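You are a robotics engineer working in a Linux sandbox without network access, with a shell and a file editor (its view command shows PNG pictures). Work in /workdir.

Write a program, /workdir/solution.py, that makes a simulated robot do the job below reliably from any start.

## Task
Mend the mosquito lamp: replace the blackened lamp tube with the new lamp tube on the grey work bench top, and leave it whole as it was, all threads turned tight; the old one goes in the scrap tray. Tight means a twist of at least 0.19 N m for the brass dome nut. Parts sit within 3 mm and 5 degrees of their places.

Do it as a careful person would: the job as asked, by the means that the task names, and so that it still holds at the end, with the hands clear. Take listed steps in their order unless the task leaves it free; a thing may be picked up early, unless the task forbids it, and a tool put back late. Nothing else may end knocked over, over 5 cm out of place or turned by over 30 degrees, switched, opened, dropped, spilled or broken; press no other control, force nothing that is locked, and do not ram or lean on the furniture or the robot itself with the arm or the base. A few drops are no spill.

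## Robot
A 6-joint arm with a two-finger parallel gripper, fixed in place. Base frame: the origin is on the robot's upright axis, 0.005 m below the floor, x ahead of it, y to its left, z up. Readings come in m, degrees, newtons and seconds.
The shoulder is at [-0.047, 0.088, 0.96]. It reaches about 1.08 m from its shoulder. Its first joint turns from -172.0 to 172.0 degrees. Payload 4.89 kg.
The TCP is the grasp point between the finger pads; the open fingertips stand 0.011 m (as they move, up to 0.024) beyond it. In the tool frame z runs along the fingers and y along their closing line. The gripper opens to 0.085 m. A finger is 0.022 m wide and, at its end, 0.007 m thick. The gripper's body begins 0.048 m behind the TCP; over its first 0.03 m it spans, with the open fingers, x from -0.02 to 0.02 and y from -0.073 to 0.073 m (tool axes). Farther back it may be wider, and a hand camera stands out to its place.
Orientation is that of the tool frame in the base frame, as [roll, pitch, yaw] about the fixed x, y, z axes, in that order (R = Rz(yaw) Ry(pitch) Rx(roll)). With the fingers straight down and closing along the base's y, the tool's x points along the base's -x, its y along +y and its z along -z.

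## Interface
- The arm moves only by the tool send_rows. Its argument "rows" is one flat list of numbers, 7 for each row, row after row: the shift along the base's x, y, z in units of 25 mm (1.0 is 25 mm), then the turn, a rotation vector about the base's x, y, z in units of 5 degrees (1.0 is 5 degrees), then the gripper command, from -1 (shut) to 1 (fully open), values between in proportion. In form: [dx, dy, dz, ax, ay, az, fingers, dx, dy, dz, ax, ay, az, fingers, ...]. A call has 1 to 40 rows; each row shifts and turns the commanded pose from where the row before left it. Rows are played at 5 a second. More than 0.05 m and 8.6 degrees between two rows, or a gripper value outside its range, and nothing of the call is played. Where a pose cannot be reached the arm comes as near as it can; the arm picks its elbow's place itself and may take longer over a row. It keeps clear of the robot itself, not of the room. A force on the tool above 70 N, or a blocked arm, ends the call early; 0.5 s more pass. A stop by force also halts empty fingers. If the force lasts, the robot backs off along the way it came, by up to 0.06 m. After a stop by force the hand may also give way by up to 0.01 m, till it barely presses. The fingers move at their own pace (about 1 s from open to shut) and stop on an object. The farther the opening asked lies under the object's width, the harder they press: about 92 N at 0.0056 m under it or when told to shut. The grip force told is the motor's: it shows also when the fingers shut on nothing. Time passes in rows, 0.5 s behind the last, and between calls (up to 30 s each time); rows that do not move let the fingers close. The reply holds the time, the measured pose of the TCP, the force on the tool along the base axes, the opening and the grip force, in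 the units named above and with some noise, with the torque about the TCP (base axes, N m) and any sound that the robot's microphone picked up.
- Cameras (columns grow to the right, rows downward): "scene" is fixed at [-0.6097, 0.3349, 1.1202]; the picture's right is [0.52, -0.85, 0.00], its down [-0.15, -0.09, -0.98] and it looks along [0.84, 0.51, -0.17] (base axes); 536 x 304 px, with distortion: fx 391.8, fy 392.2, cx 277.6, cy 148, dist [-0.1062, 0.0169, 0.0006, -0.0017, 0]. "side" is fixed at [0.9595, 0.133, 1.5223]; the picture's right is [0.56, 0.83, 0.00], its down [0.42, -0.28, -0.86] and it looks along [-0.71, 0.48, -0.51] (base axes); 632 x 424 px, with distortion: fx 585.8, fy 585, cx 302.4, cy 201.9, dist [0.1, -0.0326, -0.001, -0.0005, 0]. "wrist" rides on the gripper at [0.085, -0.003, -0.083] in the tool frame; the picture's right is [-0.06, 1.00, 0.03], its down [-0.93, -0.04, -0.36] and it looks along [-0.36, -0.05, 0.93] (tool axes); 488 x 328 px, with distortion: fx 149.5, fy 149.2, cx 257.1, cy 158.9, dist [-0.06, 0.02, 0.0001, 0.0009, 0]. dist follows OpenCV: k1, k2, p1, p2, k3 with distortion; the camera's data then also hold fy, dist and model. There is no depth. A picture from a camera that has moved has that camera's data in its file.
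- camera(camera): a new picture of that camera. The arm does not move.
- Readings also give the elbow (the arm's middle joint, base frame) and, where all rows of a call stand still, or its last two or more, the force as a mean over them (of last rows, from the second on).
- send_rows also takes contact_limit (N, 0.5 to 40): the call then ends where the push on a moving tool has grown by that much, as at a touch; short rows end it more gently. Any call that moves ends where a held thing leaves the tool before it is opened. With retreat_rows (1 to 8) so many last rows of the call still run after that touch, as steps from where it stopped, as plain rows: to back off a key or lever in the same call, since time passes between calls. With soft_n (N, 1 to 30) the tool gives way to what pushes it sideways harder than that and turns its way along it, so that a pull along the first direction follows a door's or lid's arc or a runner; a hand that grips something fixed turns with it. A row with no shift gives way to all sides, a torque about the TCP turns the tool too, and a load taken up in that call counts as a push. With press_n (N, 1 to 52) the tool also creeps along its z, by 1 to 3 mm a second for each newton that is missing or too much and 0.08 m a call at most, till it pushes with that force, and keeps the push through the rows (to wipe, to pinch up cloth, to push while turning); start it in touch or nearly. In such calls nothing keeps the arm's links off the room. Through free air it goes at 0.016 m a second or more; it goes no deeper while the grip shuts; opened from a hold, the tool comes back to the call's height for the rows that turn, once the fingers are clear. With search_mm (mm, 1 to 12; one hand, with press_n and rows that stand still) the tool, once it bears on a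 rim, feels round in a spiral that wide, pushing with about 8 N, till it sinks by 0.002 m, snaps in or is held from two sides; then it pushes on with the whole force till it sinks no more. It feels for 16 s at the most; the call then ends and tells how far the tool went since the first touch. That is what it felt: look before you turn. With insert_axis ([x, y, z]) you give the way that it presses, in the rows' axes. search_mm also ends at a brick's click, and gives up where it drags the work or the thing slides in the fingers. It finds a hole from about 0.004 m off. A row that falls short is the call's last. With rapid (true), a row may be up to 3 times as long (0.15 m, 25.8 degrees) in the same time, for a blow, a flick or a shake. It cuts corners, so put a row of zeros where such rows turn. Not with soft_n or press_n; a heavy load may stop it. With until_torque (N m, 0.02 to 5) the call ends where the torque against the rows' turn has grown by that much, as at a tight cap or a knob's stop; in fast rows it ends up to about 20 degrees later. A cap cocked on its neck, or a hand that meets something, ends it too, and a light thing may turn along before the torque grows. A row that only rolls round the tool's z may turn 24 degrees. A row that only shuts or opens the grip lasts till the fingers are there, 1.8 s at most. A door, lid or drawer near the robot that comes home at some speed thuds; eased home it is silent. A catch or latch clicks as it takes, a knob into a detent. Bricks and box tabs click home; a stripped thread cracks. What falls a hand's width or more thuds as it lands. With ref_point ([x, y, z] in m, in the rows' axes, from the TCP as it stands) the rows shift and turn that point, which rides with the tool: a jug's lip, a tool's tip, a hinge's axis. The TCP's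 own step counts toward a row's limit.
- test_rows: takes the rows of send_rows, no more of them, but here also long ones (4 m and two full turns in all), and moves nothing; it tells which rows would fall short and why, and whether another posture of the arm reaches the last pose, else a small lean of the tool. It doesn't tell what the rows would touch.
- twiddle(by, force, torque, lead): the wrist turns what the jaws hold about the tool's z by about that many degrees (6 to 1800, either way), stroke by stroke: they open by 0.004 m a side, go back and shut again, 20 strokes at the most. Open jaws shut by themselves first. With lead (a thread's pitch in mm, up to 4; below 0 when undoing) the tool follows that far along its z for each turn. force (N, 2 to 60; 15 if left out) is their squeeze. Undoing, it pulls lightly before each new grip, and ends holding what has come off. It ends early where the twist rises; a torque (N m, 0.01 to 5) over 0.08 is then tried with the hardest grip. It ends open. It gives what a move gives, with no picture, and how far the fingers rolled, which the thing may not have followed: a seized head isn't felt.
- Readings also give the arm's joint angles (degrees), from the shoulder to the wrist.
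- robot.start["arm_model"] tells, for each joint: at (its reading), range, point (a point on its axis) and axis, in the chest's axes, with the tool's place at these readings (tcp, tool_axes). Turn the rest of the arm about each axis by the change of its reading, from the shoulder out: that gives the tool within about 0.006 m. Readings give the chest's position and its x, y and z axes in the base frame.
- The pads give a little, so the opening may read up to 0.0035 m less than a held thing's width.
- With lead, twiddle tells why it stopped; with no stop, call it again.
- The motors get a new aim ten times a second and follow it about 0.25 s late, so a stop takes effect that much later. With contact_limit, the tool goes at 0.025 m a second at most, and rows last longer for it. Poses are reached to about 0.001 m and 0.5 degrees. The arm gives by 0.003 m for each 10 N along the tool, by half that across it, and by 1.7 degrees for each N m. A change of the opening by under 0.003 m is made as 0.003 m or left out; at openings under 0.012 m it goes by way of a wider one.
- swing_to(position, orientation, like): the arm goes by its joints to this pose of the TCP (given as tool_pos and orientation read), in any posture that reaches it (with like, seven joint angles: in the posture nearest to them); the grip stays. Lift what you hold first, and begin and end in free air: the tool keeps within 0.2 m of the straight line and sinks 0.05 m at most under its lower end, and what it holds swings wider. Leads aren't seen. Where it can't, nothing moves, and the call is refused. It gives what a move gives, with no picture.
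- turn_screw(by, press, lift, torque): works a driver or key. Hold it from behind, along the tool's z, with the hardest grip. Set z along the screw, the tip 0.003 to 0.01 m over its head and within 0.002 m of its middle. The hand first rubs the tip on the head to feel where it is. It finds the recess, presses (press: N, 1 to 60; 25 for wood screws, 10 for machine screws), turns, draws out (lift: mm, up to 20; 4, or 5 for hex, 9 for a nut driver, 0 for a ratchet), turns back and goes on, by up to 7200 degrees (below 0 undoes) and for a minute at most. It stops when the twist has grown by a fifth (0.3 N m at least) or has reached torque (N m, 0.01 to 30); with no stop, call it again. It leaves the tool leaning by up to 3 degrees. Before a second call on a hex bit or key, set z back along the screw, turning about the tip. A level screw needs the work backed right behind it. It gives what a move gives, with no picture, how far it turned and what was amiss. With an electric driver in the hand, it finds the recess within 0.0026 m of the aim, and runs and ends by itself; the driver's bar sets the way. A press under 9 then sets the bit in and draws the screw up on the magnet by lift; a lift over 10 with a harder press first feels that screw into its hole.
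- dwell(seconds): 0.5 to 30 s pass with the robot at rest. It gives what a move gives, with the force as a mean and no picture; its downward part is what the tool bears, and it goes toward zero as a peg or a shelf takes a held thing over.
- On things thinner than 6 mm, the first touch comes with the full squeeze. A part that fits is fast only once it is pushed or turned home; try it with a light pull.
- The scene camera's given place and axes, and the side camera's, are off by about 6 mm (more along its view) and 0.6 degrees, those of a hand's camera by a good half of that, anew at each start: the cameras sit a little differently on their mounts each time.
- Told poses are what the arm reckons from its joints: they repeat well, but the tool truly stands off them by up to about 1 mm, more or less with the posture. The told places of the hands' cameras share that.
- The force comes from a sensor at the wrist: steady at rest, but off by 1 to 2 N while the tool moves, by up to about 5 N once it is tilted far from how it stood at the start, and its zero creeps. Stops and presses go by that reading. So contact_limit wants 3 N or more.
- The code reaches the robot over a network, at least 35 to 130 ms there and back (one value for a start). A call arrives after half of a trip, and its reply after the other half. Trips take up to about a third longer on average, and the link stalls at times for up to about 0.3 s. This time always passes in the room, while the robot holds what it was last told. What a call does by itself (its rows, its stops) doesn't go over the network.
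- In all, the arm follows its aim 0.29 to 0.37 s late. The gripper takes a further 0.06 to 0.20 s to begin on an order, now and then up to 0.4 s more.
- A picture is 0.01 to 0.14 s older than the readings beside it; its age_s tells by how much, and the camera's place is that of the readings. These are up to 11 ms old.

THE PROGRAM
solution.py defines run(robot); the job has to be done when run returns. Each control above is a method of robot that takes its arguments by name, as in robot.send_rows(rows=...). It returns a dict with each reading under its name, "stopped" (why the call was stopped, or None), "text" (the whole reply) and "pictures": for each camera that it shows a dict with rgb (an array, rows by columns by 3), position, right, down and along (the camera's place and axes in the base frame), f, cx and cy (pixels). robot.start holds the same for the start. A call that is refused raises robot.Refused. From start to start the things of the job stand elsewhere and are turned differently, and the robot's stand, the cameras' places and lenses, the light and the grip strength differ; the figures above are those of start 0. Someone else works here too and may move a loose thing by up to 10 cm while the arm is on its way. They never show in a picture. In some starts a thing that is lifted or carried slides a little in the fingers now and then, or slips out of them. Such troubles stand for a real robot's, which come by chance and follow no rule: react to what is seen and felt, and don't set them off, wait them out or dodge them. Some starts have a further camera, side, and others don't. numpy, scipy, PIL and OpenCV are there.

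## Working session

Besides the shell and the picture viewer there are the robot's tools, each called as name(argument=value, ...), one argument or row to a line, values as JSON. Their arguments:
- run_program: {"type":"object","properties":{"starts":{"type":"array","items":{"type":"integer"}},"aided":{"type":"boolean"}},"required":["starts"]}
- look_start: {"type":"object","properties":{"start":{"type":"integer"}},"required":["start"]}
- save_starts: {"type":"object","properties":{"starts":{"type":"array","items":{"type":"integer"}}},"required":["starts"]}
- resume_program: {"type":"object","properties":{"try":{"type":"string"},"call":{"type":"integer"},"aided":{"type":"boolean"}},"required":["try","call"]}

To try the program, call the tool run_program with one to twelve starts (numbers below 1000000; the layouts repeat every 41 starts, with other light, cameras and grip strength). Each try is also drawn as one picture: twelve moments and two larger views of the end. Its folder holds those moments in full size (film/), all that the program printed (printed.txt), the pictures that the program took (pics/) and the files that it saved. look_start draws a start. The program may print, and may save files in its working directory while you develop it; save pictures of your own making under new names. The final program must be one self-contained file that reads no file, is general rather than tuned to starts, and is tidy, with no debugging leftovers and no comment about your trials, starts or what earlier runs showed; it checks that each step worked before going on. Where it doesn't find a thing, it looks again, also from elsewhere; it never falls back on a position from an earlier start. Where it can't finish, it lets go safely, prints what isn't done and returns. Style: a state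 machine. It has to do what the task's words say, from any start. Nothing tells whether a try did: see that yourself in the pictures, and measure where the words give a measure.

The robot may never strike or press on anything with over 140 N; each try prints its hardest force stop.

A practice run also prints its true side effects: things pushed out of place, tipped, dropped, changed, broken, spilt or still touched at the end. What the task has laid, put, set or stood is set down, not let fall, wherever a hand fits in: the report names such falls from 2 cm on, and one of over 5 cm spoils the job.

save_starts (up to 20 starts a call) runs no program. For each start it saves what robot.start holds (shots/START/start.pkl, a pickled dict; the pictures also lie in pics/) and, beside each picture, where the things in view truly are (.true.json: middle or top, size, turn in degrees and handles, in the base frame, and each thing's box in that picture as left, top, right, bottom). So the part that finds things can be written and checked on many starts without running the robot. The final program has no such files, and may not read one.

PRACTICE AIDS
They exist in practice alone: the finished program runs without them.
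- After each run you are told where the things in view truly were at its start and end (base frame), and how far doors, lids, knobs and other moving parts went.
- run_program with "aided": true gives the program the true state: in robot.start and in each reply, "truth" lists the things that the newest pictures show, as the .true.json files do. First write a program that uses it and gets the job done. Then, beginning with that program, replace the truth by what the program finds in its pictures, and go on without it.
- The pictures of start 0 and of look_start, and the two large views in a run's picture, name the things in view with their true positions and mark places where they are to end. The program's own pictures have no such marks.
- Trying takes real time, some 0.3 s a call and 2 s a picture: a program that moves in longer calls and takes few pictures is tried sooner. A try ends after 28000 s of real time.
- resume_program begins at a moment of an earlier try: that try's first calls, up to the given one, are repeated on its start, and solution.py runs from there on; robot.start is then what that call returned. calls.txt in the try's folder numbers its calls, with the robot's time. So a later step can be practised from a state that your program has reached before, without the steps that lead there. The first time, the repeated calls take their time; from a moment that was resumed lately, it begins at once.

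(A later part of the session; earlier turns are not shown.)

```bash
        return pose.shifted(max(0.0, self.scene.level + height - low) * UP)

    def go_over(self, pose):
        self.move(self.raised(self.arm.aim), self.raised(pose), step=0.02 if self.held else 0.03, rest=2)

    def grips(self, thing, grip, pitches=(0,), goals=()):
        """Marked tool poses for taking a thing such that, if goals are given, it can be put at one of them."""
        allows = self.arm.reach.allows
        poses = [(pitch, grip_pose(thing, grip, yaw, pitch)) for yaw in grip.yaws for pitch in pitches]
        return [(self.scene.comfort(pose, grip.width + LEEWAY, thing) - 0.0003 * abs(pitch), (grip, pose))
                for pitch, pose in poses
                if allows(pose) and (not goals or any(allows(goal @ thing.pose.inverse() @ pose) for goal in goals))]

    def close_on(self, thing, width):
        """Shuts the fingers on a thing, which thereby comes to lie midway between them."""
        self.arm.fingers(width - SQUEEZE)
        if self.arm.squeeze < 6 or abs(self.arm.gap - width) > 0.003:
            raise Trouble(f"the fingers did not find the {thing.name}")
        across = unit(flat(self.arm.pose.R[:, 1]))
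        pads = self.arm.pose.apply((fingertip(width) - PAD_MIDDLE) * UP)
        return thing.pose.shifted(across * (across @ (pads - thing.pose.p)))

    def take(self, thing, grips):
        arm, scene = self.arm, self.scene
        grip, pose = best(grips, f"the {thing.name} is out of reach")
        width = grip.width * scene.scale
        arm.opening = width + LEEWAY
        self.go_over(pose)
        self.move(self.raised(pose, thing.corners[:, 2].max() - scene.level + 0.02), rest=1, **WARY)
        view = scene.look()
        if thing in scene.mounted:
            scene.confirm(scene.base, view)
        else:
            seen = scene.confirm(thing, view)
            pose, thing.pose = seen @ thing.pose.inverse() @ pose, seen
        self.move(pose, step=0.002, contact_limit=4)
        arm.settle(pose)
        self.lift(thing, self.close_on(thing, width))

    def lift(self, thing, pose):
        self._holding(thing, pose)
        self.scene.mounted.discard(thing)
        self.move(self.arm.aim.shifted(0.035 * UP), step=0.003, contact_limit=8)

    def study(self):
        """Looks at the held thing, and takes it into account if it has slid in the fingers."""
        view, thing = self.scene.look(), self.held
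        others = self.scene.others(thing)
        pads = self.arm.pose @ upright((fingertip(self.arm.gap) - PAD_MIDDLE) * UP, 0)
        doubt = np.array([0.003, 0.0005, 0.004, 1.0, 4.0, 4.0 * (thing is not self.scene.nut), 0, 0, 0])
        starts = [thing.at(thing.pose.shifted(-sag * UP)) for sag in (0.0, 0.006, 0.012)]
        fits = [fit(start, [view], doubt, others, searches=(8, 6, 4, 3, 2, 2), frame=pads) for start in starts]
        fits.append(fit(thing, [view], doubt / 10, others, searches=(2, 2), frame=pads))
        scores = [agreement(found, [view], others) for found in fits]
        if max(scores) > scores[-1] + 0.1:
            self._holding(thing, fits[np.argmax(scores)].pose)
        return view

    def let_go(self):
        """Opens the fingers and draws the hand up."""
        arm = self.arm
        self.held, arm.pivot = None, np.zeros(3)
        if arm.force[2] > 2:
            arm.nudge(arm.GIVE[2] * (arm.force[2] - 1) * UP)
        arm.fingers(arm.gap + LEEWAY)
        back = arm.aim.shifted(-0.035 * arm.aim.R[:, 2])
        arm.move(back, self.raised(back), step=0.015, rest=2)

    def set_down(self):
        """Stands the held thing on a free place of the bench."""
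        arm, scene, thing = self.arm, self.scene, self.held
        options = []
        for mark, spot in scene.free_spots(thing):
            for yaw in range(0, 360, 30):
                tool = self.tool_for(upright(spot, yaw))
                if arm.reach.allows(tool) and arm.reach.allows(downward(spot + 0.14 * UP, tool.yaw)):
                    options.append((mark + scene.comfort(tool, arm.gap + LEEWAY, thing), upright(spot, yaw)))
        goal = best(options, f"there is no room for the {thing.name}")
        self.go_over(self.tool_for(goal))
        self.study()
        self.move(self.tool_for(goal).shifted(0.02 * UP), **WARY)
        if not self.touch(0.035):
            raise Trouble(f"the {thing.name} did not come to rest on the bench")
        thing.pose = upright(scene.under(thing.pose.p), thing.pose.yaw)
        self.let_go()
        thing.pose = scene.confirm(thing, scene.look(), within=0.006)

    def mount(self, goals, depth):
        """Lowers the held part into a seat that is so deep, feeling round for it where the part doesn't go in."""
        arm, scene, part = self.arm, self.scene, self.held
        goal = best([(mark, goal) for mark, goal in goals if arm.reach.allows(self.tool_for(goal))],
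                    f"the seat of the {part.name} is out of reach")
        self.go_over(self.tool_for(goal))
        scene.confirm(scene.base, self.study())
        self.move(self.tool_for(goal).shifted((depth + 0.015) * UP), rest=1, **WARY)
        self.study()
        for along, across, yaw in PROBES:
            shift = flat(arm.pose.R @ (along, across, 0)) / 1000 + (depth + 0.003) * UP
            arm.settle(self.tool_for(goal.turned(yaw * UP, goal.p).shifted(shift)))
            if self.touch(depth + 0.01) and part.pose.p[2] - goal.p[2] < 0.0028:
                break
            self.move(arm.aim.shifted((goal.p[2] + depth + 0.003 - part.pose.p[2]) * UP), step=0.005)
        else:
            raise Trouble(f"the {part.name} did not go into its seat")
        part.pose = goal
        scene.mounted.add(part)
        self.let_go()
        scene.confirm(part, scene.look())

    def laying_path(self, along, side):
        """Tool poses that tip the held tube over its foot into the tray while it swivels between the pads."""
        tray, scale = self.scene.tray, self.scene.scale
        floor = tray.pose.p + TRAY_FLOOR * UP
        pads = (fingertip(self.arm.gap) - PAD_MIDDLE) * UP
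        lever, half = self.hold.inverse().apply(pads)[2], TUBE_LENGTH * scale / 2
        path = []
        for tilt in np.arange(25.0, 91.0, 2.5):
            edge = floor + np.interp(tilt, (25, 50, 72), (0.015 - half, 0.018 - half, -half)) * along
            axis = np.sin(np.radians(tilt)) * along + np.cos(np.radians(tilt)) * UP
            spot = edge + lever * axis + FOOT_HALF[0] * np.cross(axis, np.cross(UP, along))
            pose = downward(spot, bearing(side * along), -side * np.interp(tilt, (25, 70), (25, 0)))
            if spot[2] > floor[2] + PAD_MIDDLE + 0.003:
                path.append(pose.shifted(-pose.R @ pads))
        return path

    def lay_in_tray(self):
        arm, scene, tube = self.arm, self.scene, self.held
        pads = (fingertip(arm.gap) - PAD_MIDDLE) * UP
        options = []
        for along in (scene.tray.pose.R[:, 0], -scene.tray.pose.R[:, 0]):
            for side in (1, -1):
                path = self.laying_path(along, side)
                slack, roll = np.transpose([arm.reach.posture(pose) for pose in path])
                if abs(roll).max() < arm.reach.roll_limit - 20:
                    room = min(scene.comfort(pose, arm.gap, tube, scene.tray) for pose in path[::4] + path[-1:])
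                    options.append((room + min(slack.min() - 0.02, 0), (along, side)))
        along, side = best(options, "the scrap tray is out of reach")
        self.go_over(self.laying_path(along, side)[0])
        scene.confirm(scene.tray, self.study(), within=0.004)
        path = self.laying_path(along, side)
        self.move(path[0].shifted(0.015 * UP), **WARY)
        if not self.touch(0.03) or arm.pose.p[2] > path[0].p[2] + 0.012:
            raise Trouble("the blackened tube did not reach the floor of the tray")
        self.hold = self.hold.shifted((arm.pose.p[2] - path[0].p[2]) / -path[0].R[2, 2] * UP)
        arm.pivot = pads
        arm.move(*self.laying_path(along, side), contact_limit=20)
        tube.pose = resting(tube, scene.tray.pose.p + TRAY_FLOOR * UP, bearing(along), (0, 90, 0)).pose
        self.let_go()
EOF
cat > src/j_job.py <<'EOF'


# ---------------------------------------------------------------- the nut

STROKE = 270.0          # degrees that the wrist turns the nut in one go
SNUG = 0.1              # N m
TIGHT = 0.31            # N m, well over the 0.19 N m asked for


class Wrench:
    """Turns the nut on its rod. Every grip on it also tells where the lamp's axis is."""

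    def __init__(self, arm, scene, hand):
        self.arm, self.scene, self.hand = arm, scene, hand

    @property
    def rise(self):
        return self.scene.seats[self.scene.nut][2] - NUT_SEAT

    def set_rise(self, rise):
        self.scene.seats[self.scene.nut] = (NUT_SEAT + np.clip(rise, 0, THREAD)) * UP
        self.scene.place_lamp(self.scene.base.pose)

    def pose(self, turned):
        """The tool pose at the nut, with the fingertips well clear of the roof."""
        scene = self.scene
        tips = scene.base.to_world(NUT_SEAT * UP) + max(0.0065, self.rise + NUT_GRIP.tips) * UP
        return downward(tips + fingertip(NUT_WIDTH) * UP, self.arm.facing_out(tips) + turned)

    def approach(self, turned):
        self.arm.opening = NUT_WIDTH + LEEWAY
        self.hand.go_over(self.pose(turned))
        self.scene.confirm(self.scene.base, self.scene.look())
        self.hand.move(self.pose(turned), step=0.002, contact_limit=4)

    def grip(self, turned):
        arm = self.arm
        if arm.opening < NUT_WIDTH:
            arm.fingers(NUT_WIDTH + LEEWAY)
        self.hand.move(Pose(self.pose(turned).p, arm.aim.R), step=0.005)
        swing = turned + arm.reach.posture(arm.aim)[1]
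        if abs(swing) > 10:
            arm.roll(swing, 23)
        arm.settle(self.pose(turned))
        self.hand.close_on(self.scene.nut, NUT_WIDTH * self.scene.scale)
        self.feel_axis()

    def feel_axis(self):
        across, base = unit(flat(self.arm.pose.R[:, 1])), self.scene.base.pose
        self.scene.place_lamp(base.shifted(across * (across @ (self.arm.pose.p - base.p))))

    def bear_down(self, newtons):
        self.hand.move(self.arm.aim.shifted((self.arm.force[2] - newtons) * self.arm.GIVE[2] * UP), step=0.002, rest=2)

    def centre(self):
        self.approach(45)
        self.grip(45)
        self.grip(-45)

    def undo(self):
        """Unscrews the nut and lifts it off."""
        arm, scene = self.arm, self.scene
        self.centre()
        arm.fingers(0.0)
        self.bear_down(15)
        arm.roll(30, 4)
        self.bear_down(0)
        for _ in range(14):
            self.grip(-STROKE / 2)
            self.bear_down(2)
            arm.roll(STROKE, 15)
            self.feel_axis()
            self.set_rise(self.rise + LEAD * STROKE / 360)
            if self.rise > 0.7 * THREAD and self.comes_off():
                self.set_rise(THREAD)
                self.grip(0)
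                self.hand.lift(scene.nut, scene.seat(scene.nut))
                return
        raise Trouble("the nut does not come off")

    def comes_off(self):
        self.arm.wait()
        self.bear_down(-7)
        free = self.arm.force[2] > -2.5
        self.arm.nudge(-7 * self.arm.GIVE[2] * UP)
        return free

    def run_down(self):
        """Turns the nut on till it is snug."""
        arm = self.arm
        self.centre()
        for _ in range(12):
            self.grip(STROKE / 2)
            self.bear_down(8)
            stopped = arm.roll(-STROKE, 8, until_torque=SNUG)
            self.feel_axis()
            self.set_rise(self.rise - LEAD * (STROKE / 2 + arm.reach.posture(arm.pose)[1]) / 360)
            if stopped:
                return
        raise Trouble("the nut does not come up against the roof")

    def tighten(self):
        """Turns the snug nut on in small steps. Returns the twist that it has borne."""
        arm = self.arm
        arm.fingers(NUT_WIDTH + LEEWAY)
        zero, twists = arm.twist, []
        self.grip(15)
        arm.fingers(0.0)
        self.bear_down(16)
        while len(twists) < 16 and max(twists, default=0) < TIGHT:
            arm.roll(-1.5, 2)
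            first = arm.twist
            arm.wait()
            twists.append((first + arm.twist) / 2 - zero)
        return max(twists)


# ---------------------------------------------------------------- the job

class Repair:
    """The state machine. Each state does one step, checks it and returns the next state."""

    TRIES = 6

    def __init__(self, robot):
        self.arm = Arm(robot)
        self.scene = Scene(self.arm)
        self.hand = Hand(self.arm, self.scene)
        self.wrench = Wrench(self.arm, self.scene, self.hand)
        self.views = []
        self.undone = ["blackened tube in the scrap tray", "new tube fitted", "lamp built up and nut tight"]

    def run(self):
        state, failures = self.find_lamp, Counter()
        while state:
            try:
                if failures["unmended"]:
                    self.recover()
                    failures["unmended"] = 0
                state = state()
            except (Trouble, self.arm.robot.Refused) as trouble:
                print(f"{state.__name__}: {trouble}")
                failures.update([state, "unmended"])
                if failures[state] >= self.TRIES:
                    state = self.give_up()

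    def recover(self):
        arm, scene, hand = self.arm, self.scene, self.hand
        arm.wait()
        thing = hand.held
        if thing and arm.squeeze > 3:
            hand.set_down()
        else:
            hand.let_go()
            if thing:
                thing.pose = upright(scene.under(thing.pose.p), thing.pose.yaw)
                scene.locate(thing)
        if scene.bench:
            scene.locate(scene.base)

    def give_up(self):
        self.hand.let_go()
        print("Not done: " + "; ".join(self.undone))

    def find_lamp(self):
        scene = self.scene
        ahead, views = bearing(self.arm.robot.start["tool_pos"]), []
        for bearings in ((-22, 0, 22), (50, 80), (-50, -80)):
            views += [scene.look_from(0.65 * heading(ahead + aside), OVERVIEW + 0.06) for aside in bearings]
            middle = scene.under(0.76 * heading(ahead + np.mean(bearings)))
            scene.calibration.grey = bench_grey(views, lattice(middle, 0.45, 0, 0.01).reshape(-1, 3))
            for _, guess in guesses(scene.lamp, views, middle, 0.55, count=3):
                self.views = views + scene.wide_views(guess.middle, 0.2)
                fits = [fit(start.at(start.pose @ upright(0 * UP, yaw)), self.views, leeway(lift=0.015, size=0.04),
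                            searches=(10, 8, 6, 4, 3, 2))
                        for _, start in guesses(scene.lamp, self.views, guess.pose.p, 0.3, count=2)
                        for yaw in (0, 45, 90, 135)]
                scores = [credit(found, self.views) for found in fits]
                if max(scores, default=0) > 0.7 * CREDIBLE:
                    lamp = fits[np.argmax(scores)]
                    scene.level = lamp.pose.p[2]
                    scene.place_lamp(lamp.pose, lamp.size)
                    return self.measure_lamp
        raise Trouble("the lamp is not to be found")

    def measure_lamp(self):
        """Views from all sides give the lamp's place and size and the camera's mount; a touch gives the height."""
        arm, scene, hand = self.arm, self.scene, self.hand
        close = scene.close_views(scene.base.pose.p, (-135, -45, 45, 135))
        views = self.views[-6:] + close
        lamp = fit(scene.lamp, views, leeway(lift=0.01, size=0.04), searches=(8, 6, 4, 3, 2, 2), calibrate=True)
        if min(credit(lamp, [view]) for view in close) < 0.7 * CREDIBLE:
            scene.calibration.mount = np.zeros(6)
            return self.find_lamp
        scene.level = lamp.pose.p[2]
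        scene.place_lamp(lamp.pose, lamp.size + 0.006)

        arm.opening = 0.045
        plate = scene.roof.to_world(PLATE[1] * UP) + fingertip(arm.opening) * UP
        facing = arm.facing_out(plate)
        pose = downward(plate, facing + wrap(lamp.pose.yaw + 90 - facing, 180))
        hand.go_over(pose)
        scene.confirm(scene.base, scene.look())
        hand.move(pose.shifted(0.012 * UP), **WARY)
        if not hand.touch(0.024):
            raise Trouble("the fingers did not find the lamp's roof")
        error = (arm.pose.p[2] - plate[2]) * UP
        hand.move(hand.raised(pose))
        scene.calibration.mount[:3] += views[0].told.R.T @ error
        scene.level += error[2]
        scene.place_lamp(lamp.pose.shifted(error))
        self.views += close
        return self.survey_bench

    def survey_bench(self):
        """Finds the new tube, the tray and the free room on the bench."""
        scene, centre = self.scene, self.scene.base.pose.p
        views, self.views = self.views or scene.wide_views(centre, 0.3) + scene.wide_views(centre, 0.12), []
        scene.calibration.grey = bench_grey(views, lattice(centre, 0.16, 0, 0.005).reshape(-1, 3))
        for thing in (scene.tray, scene.new_tube):
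            found = guesses(thing, views, centre, 0.45, others=scene.others(thing), count=1)
            if not found:
                raise Trouble(f"the {thing.name} is not to be seen")
            thing.pose = found[0][1].pose
            scene.locate(thing)
        scene.bench = Bench(views, centre, scene.others())
        return self.remove_nut

    def remove_nut(self):
        if self.scene.nut in self.scene.mounted:
            self.wrench.undo()
            self.hand.set_down()
        return self.remove_roof

    def remove(self, part, grip):
        if part in self.scene.mounted:
            self.hand.take(part, self.hand.grips(part, grip))
            self.hand.set_down()

    def remove_roof(self):
        self.remove(self.scene.roof, ROOF_GRIP)
        return self.remove_cage

    def remove_cage(self):
        self.remove(self.scene.cage, CAGE_GRIP)
        return self.tell_tubes_apart

    def tell_tubes_apart(self):
        """The blackened tube is the one whose glass is much darker just over the foot than higher up."""
        scene = self.scene
        sockets = [np.array([side * SOCKET_X, 0, BASE_TOP + 0.0005]) for side in (1, -1)]
        broadside = wrap(scene.base.pose.yaw + 90 - self.arm.facing_out(scene.base.pose.p), 180)
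        views = []
        for turns, back in (((-20, 20), 0.07), ((-50, 0, 50), 0.12)):
            views += scene.close_views(scene.base.pose.p, broadside + np.array(turns), back)
            scene.confirm(scene.base, views[-1])
            soot = [np.mean([sootiness(view, scene.base, socket) for view in views]) for socket in sockets]
            if abs(soot[0] - soot[1]) > 0.3:
                bad, good = sockets if soot[0] > soot[1] else sockets[::-1]
                scene.seats.update({scene.old_tube: bad, scene.sound_tube: good})
                scene.mounted |= {scene.old_tube, scene.sound_tube}
                scene.place_lamp(scene.base.pose)
                return self.scrap_old_tube
        raise Trouble("neither tube looks blackened")

    def tube_marks(self, socket, pose):
        """Prefers the camera on the side of a socket from which the rod doesn't hide the tube."""
        return 0.02 * unit(flat(socket.p - self.scene.base.pose.p)) @ pose.R[:, 0]

    def scrap_old_tube(self):
        scene, hand, tube = self.scene, self.hand, self.scene.old_tube
        scene.locate(scene.tray)
        hand.take(tube, hand.grips(tube, TUBE_GRIP))
        hand.lay_in_tray()
        scene.seats[scene.new_tube] = scene.seats.pop(tube)
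        return self.fit_new_tube

    def refit(self, part, grip, depth, yaws=(0,)):
        scene, hand = self.scene, self.hand
        goals = [scene.seat(part) @ upright(0 * UP, yaw) for yaw in yaws]
        hand.take(part, hand.grips(part, grip, goals=goals))
        away = unit(flat(goals[0].p - scene.base.pose.p))
        tools = [hand.tool_for(goal) for goal in goals]
        hand.mount([(200 * away @ tool.R[:, 0] - abs(self.arm.reach.posture(tool)[1]), goal)
                    for tool, goal in zip(tools, goals)], depth)

    def fit_new_tube(self):
        scene, hand, tube = self.scene, self.hand, self.scene.new_tube
        scene.locate(tube)
        if tube not in scene.mounted and max((mark for mark, _ in hand.grips(tube, TUBE_GRIP)), default=-1) < -0.005:
            pitches = range(-35, 36, 5)
            hand.take(tube, hand.grips(tube, TUBE_GRIP, pitches) + hand.grips(tube, TUBE_PINCH, pitches))
            hand.set_down()
            scene.locate(tube)
        if tube not in scene.mounted:
            self.refit(tube, TUBE_GRIP, SOCKET_TOP - BASE_TOP, (0, 180))
        return self.fit_cage

    def fit_cage(self):
        self.scene.locate(self.scene.cage)
        if self.scene.cage not in self.scene.mounted:
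            self.refit(self.scene.cage, CAGE_GRIP, SOCKET_TOP - BASE_TOP)
        return self.fit_roof

    def fit_roof(self):
        self.scene.locate(self.scene.roof)
        if self.scene.roof not in self.scene.mounted:
            self.refit(self.scene.roof, ROOF_GRIP, ROD_TOP - ROOF_SEAT - PLATE[0])
        return self.fit_nut

    def fit_nut(self):
        self.scene.locate(self.scene.nut)
        if self.scene.nut not in self.scene.mounted:
            self.refit(self.scene.nut, NUT_GRIP, ROD_TOP - NUT_SEAT - THREAD, range(0, 360, 30))
        return self.tighten_nut

    def tighten_nut(self):
        self.wrench.run_down()
        twist = self.wrench.tighten()
        self.hand.let_go()
        if twist < 0.24:
            raise Trouble("the nut is not tight yet")
        return None


def run(robot):
    Repair(robot).run()
EOF
cat >> src/g_search.py <<'EOF'


def sootiness(view, base, socket):
    """By how much (as a logarithm) the glass of the tube in a socket is darker low down than in its middle."""
    def brightness(low, high):
        spots = [socket + (0, y, z) for y in either(0.0065) for z in np.linspace(low, high, 6)]
        return np.log(np.median(sample(view.rgb, view.pixels(base.to_world(spots)))) + 15)
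    return brightness(0.052, 0.066) - brightness(0.026, 0.038)
EOF
sed -i 's/^from dataclasses/from collections import Counter\nfrom dataclasses/' src/a_head.py
cat > dev2.py <<'EOF'


# ================================================================ DEV LOGGING
import pickle, traceback, time as _time
_NAMES={'lamp base':'mosquito lamp base','lamp':'mosquito lamp base','cage':'lamp cage','roof':'lamp roof','dome nut':'brass dome nut','new tube':'lamp tube','blackened tube':'blackened lamp tube','scrap tray':'scrap tray'}
_G={'log':[],'txt':[],'truth':[],'job':None}
def _say(*a):
    _G['txt'].append('%6.1f #%d '%(_G['job'].arm.reading['t'],_G['job'].arm.robot.n)+' '.join(str(x) for x in a))
def _f(v,k=1e3): return '['+' '.join('%.1f'%(x*k) for x in v)+']'
def _err(th):
    T=[t for t in _G['truth'] if t['name']==_NAMES.get(th.name) and 'centre' in t]
    if not T or th.pose is None: return ''
    m=_G['job'].scene.base.at(th.pose).middle if th.name=='lamp' else th.middle
    t=min(T,key=lambda t:np.linalg.norm(np.array(t['centre'])-m))
    return 'ERR%s yaw %.1f tilt %.1f/%s'%(_f(m-t['centre']),wrap(th.pose.yaw-t['yaw'],180) if th.name!='dome nut' else 0,th.pose.tilt,t['tilt'])
class _Robot:
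    def __init__(s,r): s.r=r; s.start=r.start; s.Refused=r.Refused; s.n=0
    def camera(s,**k):
        r=s.r.camera(**k); s.n+=1; J=_G['job']; _G['truth']=r.get('truth',[])
        S=J.scene
        _G['log'].append(dict(r,**{x:J.arm.reading[x] for x in ('tool_pos','orientation','finger_gap','t')},tag=_G.get('state'),mount=S.calibration.mount.copy(),grey=S.calibration.grey.copy(),level=S.level,held=J.hand.held and J.hand.held.name,
            belief={t.name:(t.pose.p,t.pose.R,t.size,t in S.mounted) for t in S.others()}))
        return r
    def send_rows(s,**k):
        r=s.r.send_rows(**k); s.n+=1
        snd=[l for l in r['text'].split('\n') if 'sound' in l.lower() or 'heard' in l.lower()]
        if r['stopped'] or snd or np.linalg.norm(r['contact_force'])>20: _say('      stop',(r['stopped'] or '')[:70],r['contact_force'],'z %.4f'%(r['tool_pos'][2]-_G['job'].scene.level),snd or '')
        return r
def _wrap(cls,name,after=None,before=None):
    f=getattr(cls,name) if cls else globals()[name]
    def g(*a,**k):
        if before: before(*a,**k)
        r=f(*a,**k)
        if after: after(r,*a,**k)
        return r
    g.__name__=name
    if cls: setattr(cls,name,g)
    else: globals()[name]=g
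for _n,_v in list(vars(Repair).items()):
    if callable(_v) and _v.__code__.co_argcount==1 and _n not in ('run',):
        _wrap(Repair,_n,before=lambda s,_n=_n:(_G.update(state=_n),_say('STATE',_n)))
_G['cr']=[]
_wrap(None,'agreement',lambda r,th,v,o=():_G['cr'].append([r,None,th]))
_wrap(None,'likeness',lambda r,*a:_G['cr'][-1].__setitem__(1,r))
def _crs(n=4):
    out=[]
    for a,l,t in sorted(_G['cr'],key=lambda c:-c[0]):
        if all(np.linalg.norm(t.middle-o[2].middle)>0.006 or abs(wrap(t.pose.yaw-o[2].pose.yaw,180))>15 for o in out): out.append((a,l,t))
    return ' '.join('%.2f/%.2f@%.0f'%(a,l or 0,1e3*np.linalg.norm(t.middle-out[0][2].middle)) for a,l,t in out[:n])
_clr=lambda *a,**k:_G['cr'].clear()
_wrap(Scene,'recognise',lambda r,s,th,v,*a,**k:_say('  recognise',th.name,'pic',len(_G['log'])-1,len(v),_crs(),_err(r) if r else 'NONE'),_clr)
_conf=Scene.confirm
def _confirm(s,th,*a,**k):
    _G['cr'].clear()
    try: return _conf(s,th,*a,**k)
    finally:
        if _G['cr']: _say('  confirm',th.name,'pic',len(_G['log'])-1,_crs(),'d',_f((_G['cr'][-1][2].pose.p-th.pose.p)[:2]),'%.1f'%wrap(_G['cr'][-1][2].pose.yaw-th.pose.yaw),_err(_G['cr'][-1][2]))
Scene.confirm=_confirm
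def _b4(s,*a,**k): _G['cr'].clear(); _G['hold']=s.hold; _G['was']=replace(s.held)
_wrap(Hand,'study',lambda r,s,*a,**k:_say('  study',s.held.name,'pic',len(_G['log'])-1,' '.join('%.2f'%c[0] for c in _G['cr']),_err(_G['was']),'' if s.hold is _G['hold'] else 'SLID %s %s -> %s'%(_f(s.hold.p-_G['hold'].p),_f(turn_vector(s.hold.R@_G['hold'].R.T),1),_err(s.held))),_b4)
_wrap(Hand,'close_on',lambda r,s,th,w,*a:th.name=='dome nut' and th in s.scene.mounted or _say('  close',th.name,'gap-w %.1f'%((s.arm.gap-w)*1e3),s.arm.squeeze,s.arm.force,'j6 %.0f'%s.arm.reach.posture(s.arm.pose)[1]))
_wrap(Hand,'touch',lambda r,s,*a:_say('    touch',r,s.held and ('bottom %.1f'%((s.held.pose.p[2]-s.scene.level)*1e3)+(' seat '+_f(s.scene.seat(s.held).inverse().apply(s.held.pose.p)) if s.held in s.scene.seats and span(s.held.pose.p-s.scene.base.pose.p)<0.04 else ''))))
_wrap(Wrench,'feel_axis',lambda r,s:_G['ax'].append('%.1f'%(span(s.scene.base.pose.p-_G['b'])*1e3)),lambda s:_G.update(b=s.scene.base.pose.p,ax=_G.get('ax',[])))
for _n in ('undo','run_down','tighten'): _wrap(Wrench,_n,lambda r,s,_n=_n:_say('  wrench',_n,r,'rise %.1f'%(s.rise*1e3),'axis',' '.join(_G.pop('ax',[])),s.arm.force,s.arm.squeeze,_err(s.scene.base)))
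_wrap(Wrench,'comes_off',lambda r,s:_say('    comes_off',r))
_wrap(None,'sootiness',lambda r,*a:_say('    soot %.2f'%r))
_wrap(Repair,'measure_lamp',lambda r,s:_say('  lamp',_err(s.scene.base),'scale %.3f'%s.scene.scale,_f(s.scene.calibration.mount[:3]),_f(s.scene.calibration.mount[3:],1)))
_wrap(Repair,'find_lamp',lambda r,s:_say('  found',_crs(),_err(s.scene.base)),_clr)
_print=print
def print(*a):
    _say('PRINT',*a); _print(*a)
def run(robot):
    J=_G['job']=Repair(_Robot(robot))
    try:
        J.run()
        J.scene.look(); J.arm.robot.camera(camera='scene')
        _say('END',[(t['name'][-6:],t['centre'],t['yaw'],t['tilt']) for t in _G['truth'] if t['name'] in _NAMES.values() and 'centre' in t])
    except BaseException:
        _say(traceback.format_exc()); _print(traceback.format_exc()[-600:])
    finally:
        open('dev.txt','w').write('\n'.join(_G['txt'])+'\n'); pickle.dump(_G['log'],open('log.pkl','wb'))
EOF
cat > mk.sh <<'EOF'
#!/bin/sh
cd /workdir; if [ "$1" = final ]; then cat src/*.py > solution.py; else cat src/*.py dev2.py > solution.py; fi; python -c "import solution" && wc -l solution.py
EOF
chmod +x mk.sh; python - <<'EOF'
s=open('/workdir/src/e_view.py').read()
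a=s.index('        if name == "violet":'); b=s.index('    def bare')
s=s[:a]+'''        if name.endswith("violet"):
            unclipped = ramp(self.rgb[..., 1], 252, 240)
            like = ramp(blue, 0.035, 0.08) * ramp(depth, 0.4, 0.28) * ramp(red, -0.1, -0.04) * unclipped
        elif name.endswith("green"):
            like = ramp(abs(wrap(hue + 135)), 35, 22) * ramp(depth, 0.05, 0.13)
        elif name == "brass":
            like = ramp(abs(wrap(hue + 65)), 40, 25) * ramp(depth, 0.08, 0.18) * ramp(depth, 1.1, 0.8)
        else:
            like = ramp(abs(wrap(hue + 15)), 35, 25) * ramp(red, 0.22, 0.45)
        return np.maximum(like, ramp(bright, 65, 40)) if name.startswith("black") else like

'''+s[b:]
open('/workdir/src/e_view.py','w').write(s)
s=open('/workdir/src/h_scene.py').read()
s=s.replace('"dark green"','"black or green"').replace('"sooty violet"','"black or violet"')
open('/workdir/src/h_scene.py','w').write(s)
EOF
./mk.sh; python - <<'EOF'
from tl import *
class R: start=pickle.load(open('/workdir/shots/0/start.pkl','rb'))
A=Arm(R); p=np.array([0.1,0.7,0.95]); print(A.reach.posture(downward(p,A.facing_out(p)+40)))
EOF
```

```text
1547 solution.py
(np.float64(0.18471649505373555), -40.00000000000002)
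```

```bash
cd /workdir && ls && cat mk.sh && wc -l src/*.py && cat src/a_head.py src/b_arm.py
```

```text
cal.pkl
dev.py
dev2.py
e1.py
e10.py
e2.py
e3.py
e4.py
e5.py
e6.py
e7.py
e8.py
e9.py
lib0.py
mk.sh
mont.py
pics
runs
s2.py
shots
show.py
solution.py
src
start0
summ.py
t1.py
t2.py
t3.py
t4.py
t5.py
t6.py
t7.py
t8.py
t9.py
tl.py
v
#!/bin/sh
cd /workdir; if [ "$1" = final ]; then cat src/*.py > solution.py; else cat src/*.py dev2.py > solution.py; fi; python -c "import solution" && wc -l solution.py
   92 src/a_head.py
  166 src/b_arm.py
   91 src/c_shapes.py
   78 src/d_things.py
  115 src/e_view.py
  105 src/f_fit.py
  110 src/g_search.py
  166 src/h_scene.py
  216 src/i_hand.py
  327 src/j_job.py
 1466 total
"""Mend the mosquito lamp: take off nut, roof and cage, swap the blackened tube, build it up again."""
from collections import Counter
from dataclasses import dataclass, field, replace
from functools import lru_cache

import cv2
import numpy as np
from scipy import ndimage
from scipy.spatial import ConvexHull, cKDTree
from scipy.spatial.transform import Rotation

UP = np.array([0.0, 0.0, 1.0])


class Trouble(Exception):
    """A step did not work."""


def heading(degrees):
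    return np.array([np.cos(np.radians(degrees)), np.sin(np.radians(degrees)), 0.0])


def bearing(vector):
    return float(np.degrees(np.arctan2(vector[1], vector[0])))


def wrap(degrees, period=360.0):
    return (degrees + period / 2) % period - period / 2


def turn(vector):
    """Rotation matrix of a rotation vector in degrees."""
    return cv2.Rodrigues(np.radians(np.asarray(vector, float)))[0]


def turn_vector(matrix):
    return Rotation.from_matrix(matrix).as_rotvec(degrees=True)


def unit(vector):
    return vector / np.maximum(np.linalg.norm(vector, axis=-1, keepdims=True), 1e-12)


def flat(vector):
    return np.array([vector[0], vector[1], 0.0])


def span(vector):
    """Length of a vector's level part."""
    return float(np.hypot(vector[0], vector[1]))


@dataclass
class Pose:
    p: np.ndarray
    R: np.ndarray

    def __matmul__(self, other):
        return Pose(self.p + self.R @ other.p, self.R @ other.R)

    def inverse(self):
        return Pose(-self.R.T @ self.p, self.R.T)

    def apply(self, points):
        return np.asarray(points, float) @ self.R.T + self.p

    def shifted(self, by):
        return Pose(self.p + by, self.R)

    def turned(self, vector, about):
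        rotation = turn(vector)
        return Pose(about + rotation @ (self.p - about), rotation @ self.R)

    def at_height(self, z):
        return Pose(flat(self.p) + z * UP, self.R)

    @property
    def yaw(self):
        return bearing(self.R[:, 0])

    @property
    def tilt(self):
        return float(np.degrees(np.arccos(np.clip(self.R[2, 2], -1, 1))))


def upright(position, yaw):
    return Pose(np.array(position, float), turn(yaw * UP))


def downward(position, yaw, pitch=0.0):
    """Tool pose with the fingers down and the camera toward yaw; pitch above 0 raises the camera."""
    return Pose(np.array(position, float), turn(yaw * UP) @ turn([180, 0, 0]) @ turn([0, pitch, 0]))


# ---------------------------------------------------------------- the arm

class Reach:
    """Closed-form reach of the arm, from the joint model given at the start."""

    SPARE = 0.01

    def __init__(self, start):
        model = start["arm_model"]
        point = np.array(model["point"]) + np.array(start["chest position"])
        axis = np.array(model["axis"])
        tcp = np.array(model["tcp"]) + np.array(start["chest position"])
        self.shoulder = point[0]
        self.hand = float((tcp - point[5]) @ axis[6])
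        wrist = tcp - self.hand * axis[6]
        self.aside = float((wrist - point[0]) @ axis[1])
        self.ahead = abs(float((wrist - point[4]) @ axis[5]))
        links = np.diff(point[[1, 3, 4]], axis=0)
        self.length = float(np.linalg.norm(np.cross(links, axis[1]), axis=1).sum())
        self.roll_limit = min(abs(limit) for limit in model["range"][6])

    def outward(self, position):
        """Bearing of the arm's plane when the wrist is at this position."""
        offset = position - self.shoulder
        return bearing(offset) - np.degrees(np.arcsin(min(1.0, self.aside / max(span(offset), 1e-6))))

    def posture(self, pose):
        """The reach to spare (m) and the last joint's angle (degrees) at a tool pose."""
        wrist = pose.p - self.hand * pose.R[:, 2]
        across = heading(self.outward(wrist) + 90)
        out = unit(np.cross(pose.R[:, 2], across))
        stretch = np.linalg.norm(np.cross(wrist - self.ahead * out - self.shoulder, across))
        roll = np.degrees(np.arctan2(np.cross(-out, pose.R[:, 0]) @ pose.R[:, 2], -out @ pose.R[:, 0]))
        return min(self.length - stretch, stretch - 0.28), float(roll)

    def allows(self, pose):
        slack, roll = self.posture(pose)
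        return slack >= self.SPARE + 0.002 and abs(roll) <= self.roll_limit - 12

    def pulled_in(self, pose):
        """The nearest pose toward the robot that is within reach."""
        inward = -unit(flat(pose.p - self.shoulder))
        while self.posture(pose)[0] < 2 * self.SPARE and span(pose.p - self.shoulder) > 0.55:
            pose = pose.shifted(0.002 * inward)
        return pose

    def leaned(self, pose, pivot):
        """The pose, leaned toward the robot about a point of the tool as far as the reach needs it."""
        point = pose.apply(pivot)
        axis = np.cross(UP, unit(flat(self.shoulder - point)))
        leaning = (pose.turned(angle * axis, point) for angle in np.arange(0, 40, 0.5))
        return next((choice for choice in leaning if self.posture(choice)[0] >= self.SPARE), pose)


class Arm:
    """Moves the tool to poses and keeps track of the commanded one."""

    FULL_GAP = 0.085
    GIVE = np.array([0.00015, 0.00015, 0.0003])

    def __init__(self, robot):
        self.robot = robot
        self.reading = robot.start
        self.reach = Reach(robot.start)
        self.aim = self.pose
        self.opening = self.gap
        self.pivot = np.zeros(3)

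    @property
    def pose(self):
        angles = Rotation.from_euler("xyz", self.reading["orientation"], degrees=True)
        return Pose(np.array(self.reading["tool_pos"]), angles.as_matrix())

    @property
    def gap(self):
        return self.reading["finger_gap"]

    @property
    def squeeze(self):
        return self.reading["grasp_force"]

    @property
    def force(self):
        return np.array(self.reading.get("mean force", self.reading["contact_force"]))

    @property
    def twist(self):
        return self.reading["torque"][2]

    def facing_out(self, position):
        """The tool yaw that has the camera on the robot's side and the last joint in mid range."""
        return self.reach.outward(position) + 180

    def _split(self, pose):
        """A tool orientation as a lean and a yaw that is unwrapped to suit the last joint."""
        axis = np.cross(-UP, pose.R[:, 2])
        lean = unit(axis) * np.degrees(np.arctan2(np.linalg.norm(axis), -pose.R[2, 2]))
        middle = self.facing_out(pose.p - self.reach.hand * pose.R[:, 2]) - self.reach.posture(pose)[1]
        return lean, middle + wrap(bearing((turn(-lean) @ pose.R)[:, 0]) - middle)

    def _between(self, first, last, step, swing):
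        (lean0, yaw0), (lean1, yaw1) = self._split(first), self._split(last)
        angle = np.linalg.norm(lean1 - lean0) + abs(yaw1 - yaw0)
        count = int(np.ceil(max(1, np.linalg.norm(last.p - first.p) / step, angle / swing) - 1e-6))
        return [Pose(first.p + k * (last.p - first.p),
                     turn(lean0 + k * (lean1 - lean0)) @ downward(UP, yaw0 + k * (yaw1 - yaw0)).R)
                for k in np.arange(1, count + 1) / count]

    def _play(self, poses, **options):
        """Sends a row for each pose. Returns why the arm stopped, or None."""
        fingers = float(np.clip(2 * self.opening / self.FULL_GAP - 1, -1, 1))
        for begin in range(0, len(poses), 40):
            rows, last = [], self.aim
            for pose in poses[begin:begin + 40]:
                rows += [*((pose.p - last.p) / 0.025), *(turn_vector(pose.R @ last.R.T) / 5), fingers]
                last = pose
            self.reading = self.robot.send_rows(rows=[float(value) for value in rows], **options)
            self.aim = last
            self._track()
            if self.reading["stopped"]:
                return self.reading["stopped"]
        return None

    def _track(self):
        """Corrects the idea of the commanded pose where the robot has changed it by itself."""
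        pose = self.pose
        if self.reading["stopped"]:
            self.aim = pose.shifted(-self.GIVE * self.force)
        elif np.linalg.norm(self.force) < 1.5 + 5 * span(pose.R[:, 2]):
            miss, twist = pose.p - self.aim.p, turn_vector(pose.R @ self.aim.R.T)
            self.aim = Pose(self.aim.p + miss - 0.9 * np.clip(miss, -0.001, 0.001),
                            turn(twist - 0.9 * np.clip(twist, -0.5, 0.5)) @ self.aim.R)

    def move(self, *goals, step=0.03, swing=8.0, rest=0, **options):
        """Goes through the goals in straight lines. Returns why the arm stopped, or None."""
        poses = [self.aim]
        for first, last in zip((self.aim,) + goals, goals):
            for pose in self._between(first, last, step, swing):
                poses += self._between(poses[-1], self.reach.leaned(pose, self.pivot), 1.5 * step, 8.2)
        return self._play(poses[1:] + poses[-1:] * rest, **options)

    def nudge(self, by, **options):
        return self.move(self.aim.shifted(by), **options)

    def settle(self, goal):
        """Goes to a nearby pose and trims away what the pivot misses it by."""
        self.move(goal, step=0.005, rest=1)
        for _ in range(3):
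            miss = flat(goal.apply(self.pivot) - self.pose.apply(self.pivot))
            if span(miss) > 0.0004:
                self.nudge(0.8 * miss, rest=1)

    def roll(self, degrees, swing, **options):
        """Turns the tool about its own axis, anticlockwise as seen from above."""
        count = int(np.ceil(abs(degrees) / swing))
        return self._play([Pose(self.aim.p, self.aim.R @ turn(-degrees * (k + 1) / count * UP))
                           for k in range(count)], **options)

    def fingers(self, opening):
        self.opening = float(np.clip(opening, 0.0, self.FULL_GAP))
        self.wait()

    def wait(self):
        self._play([self.aim] * 2)
```

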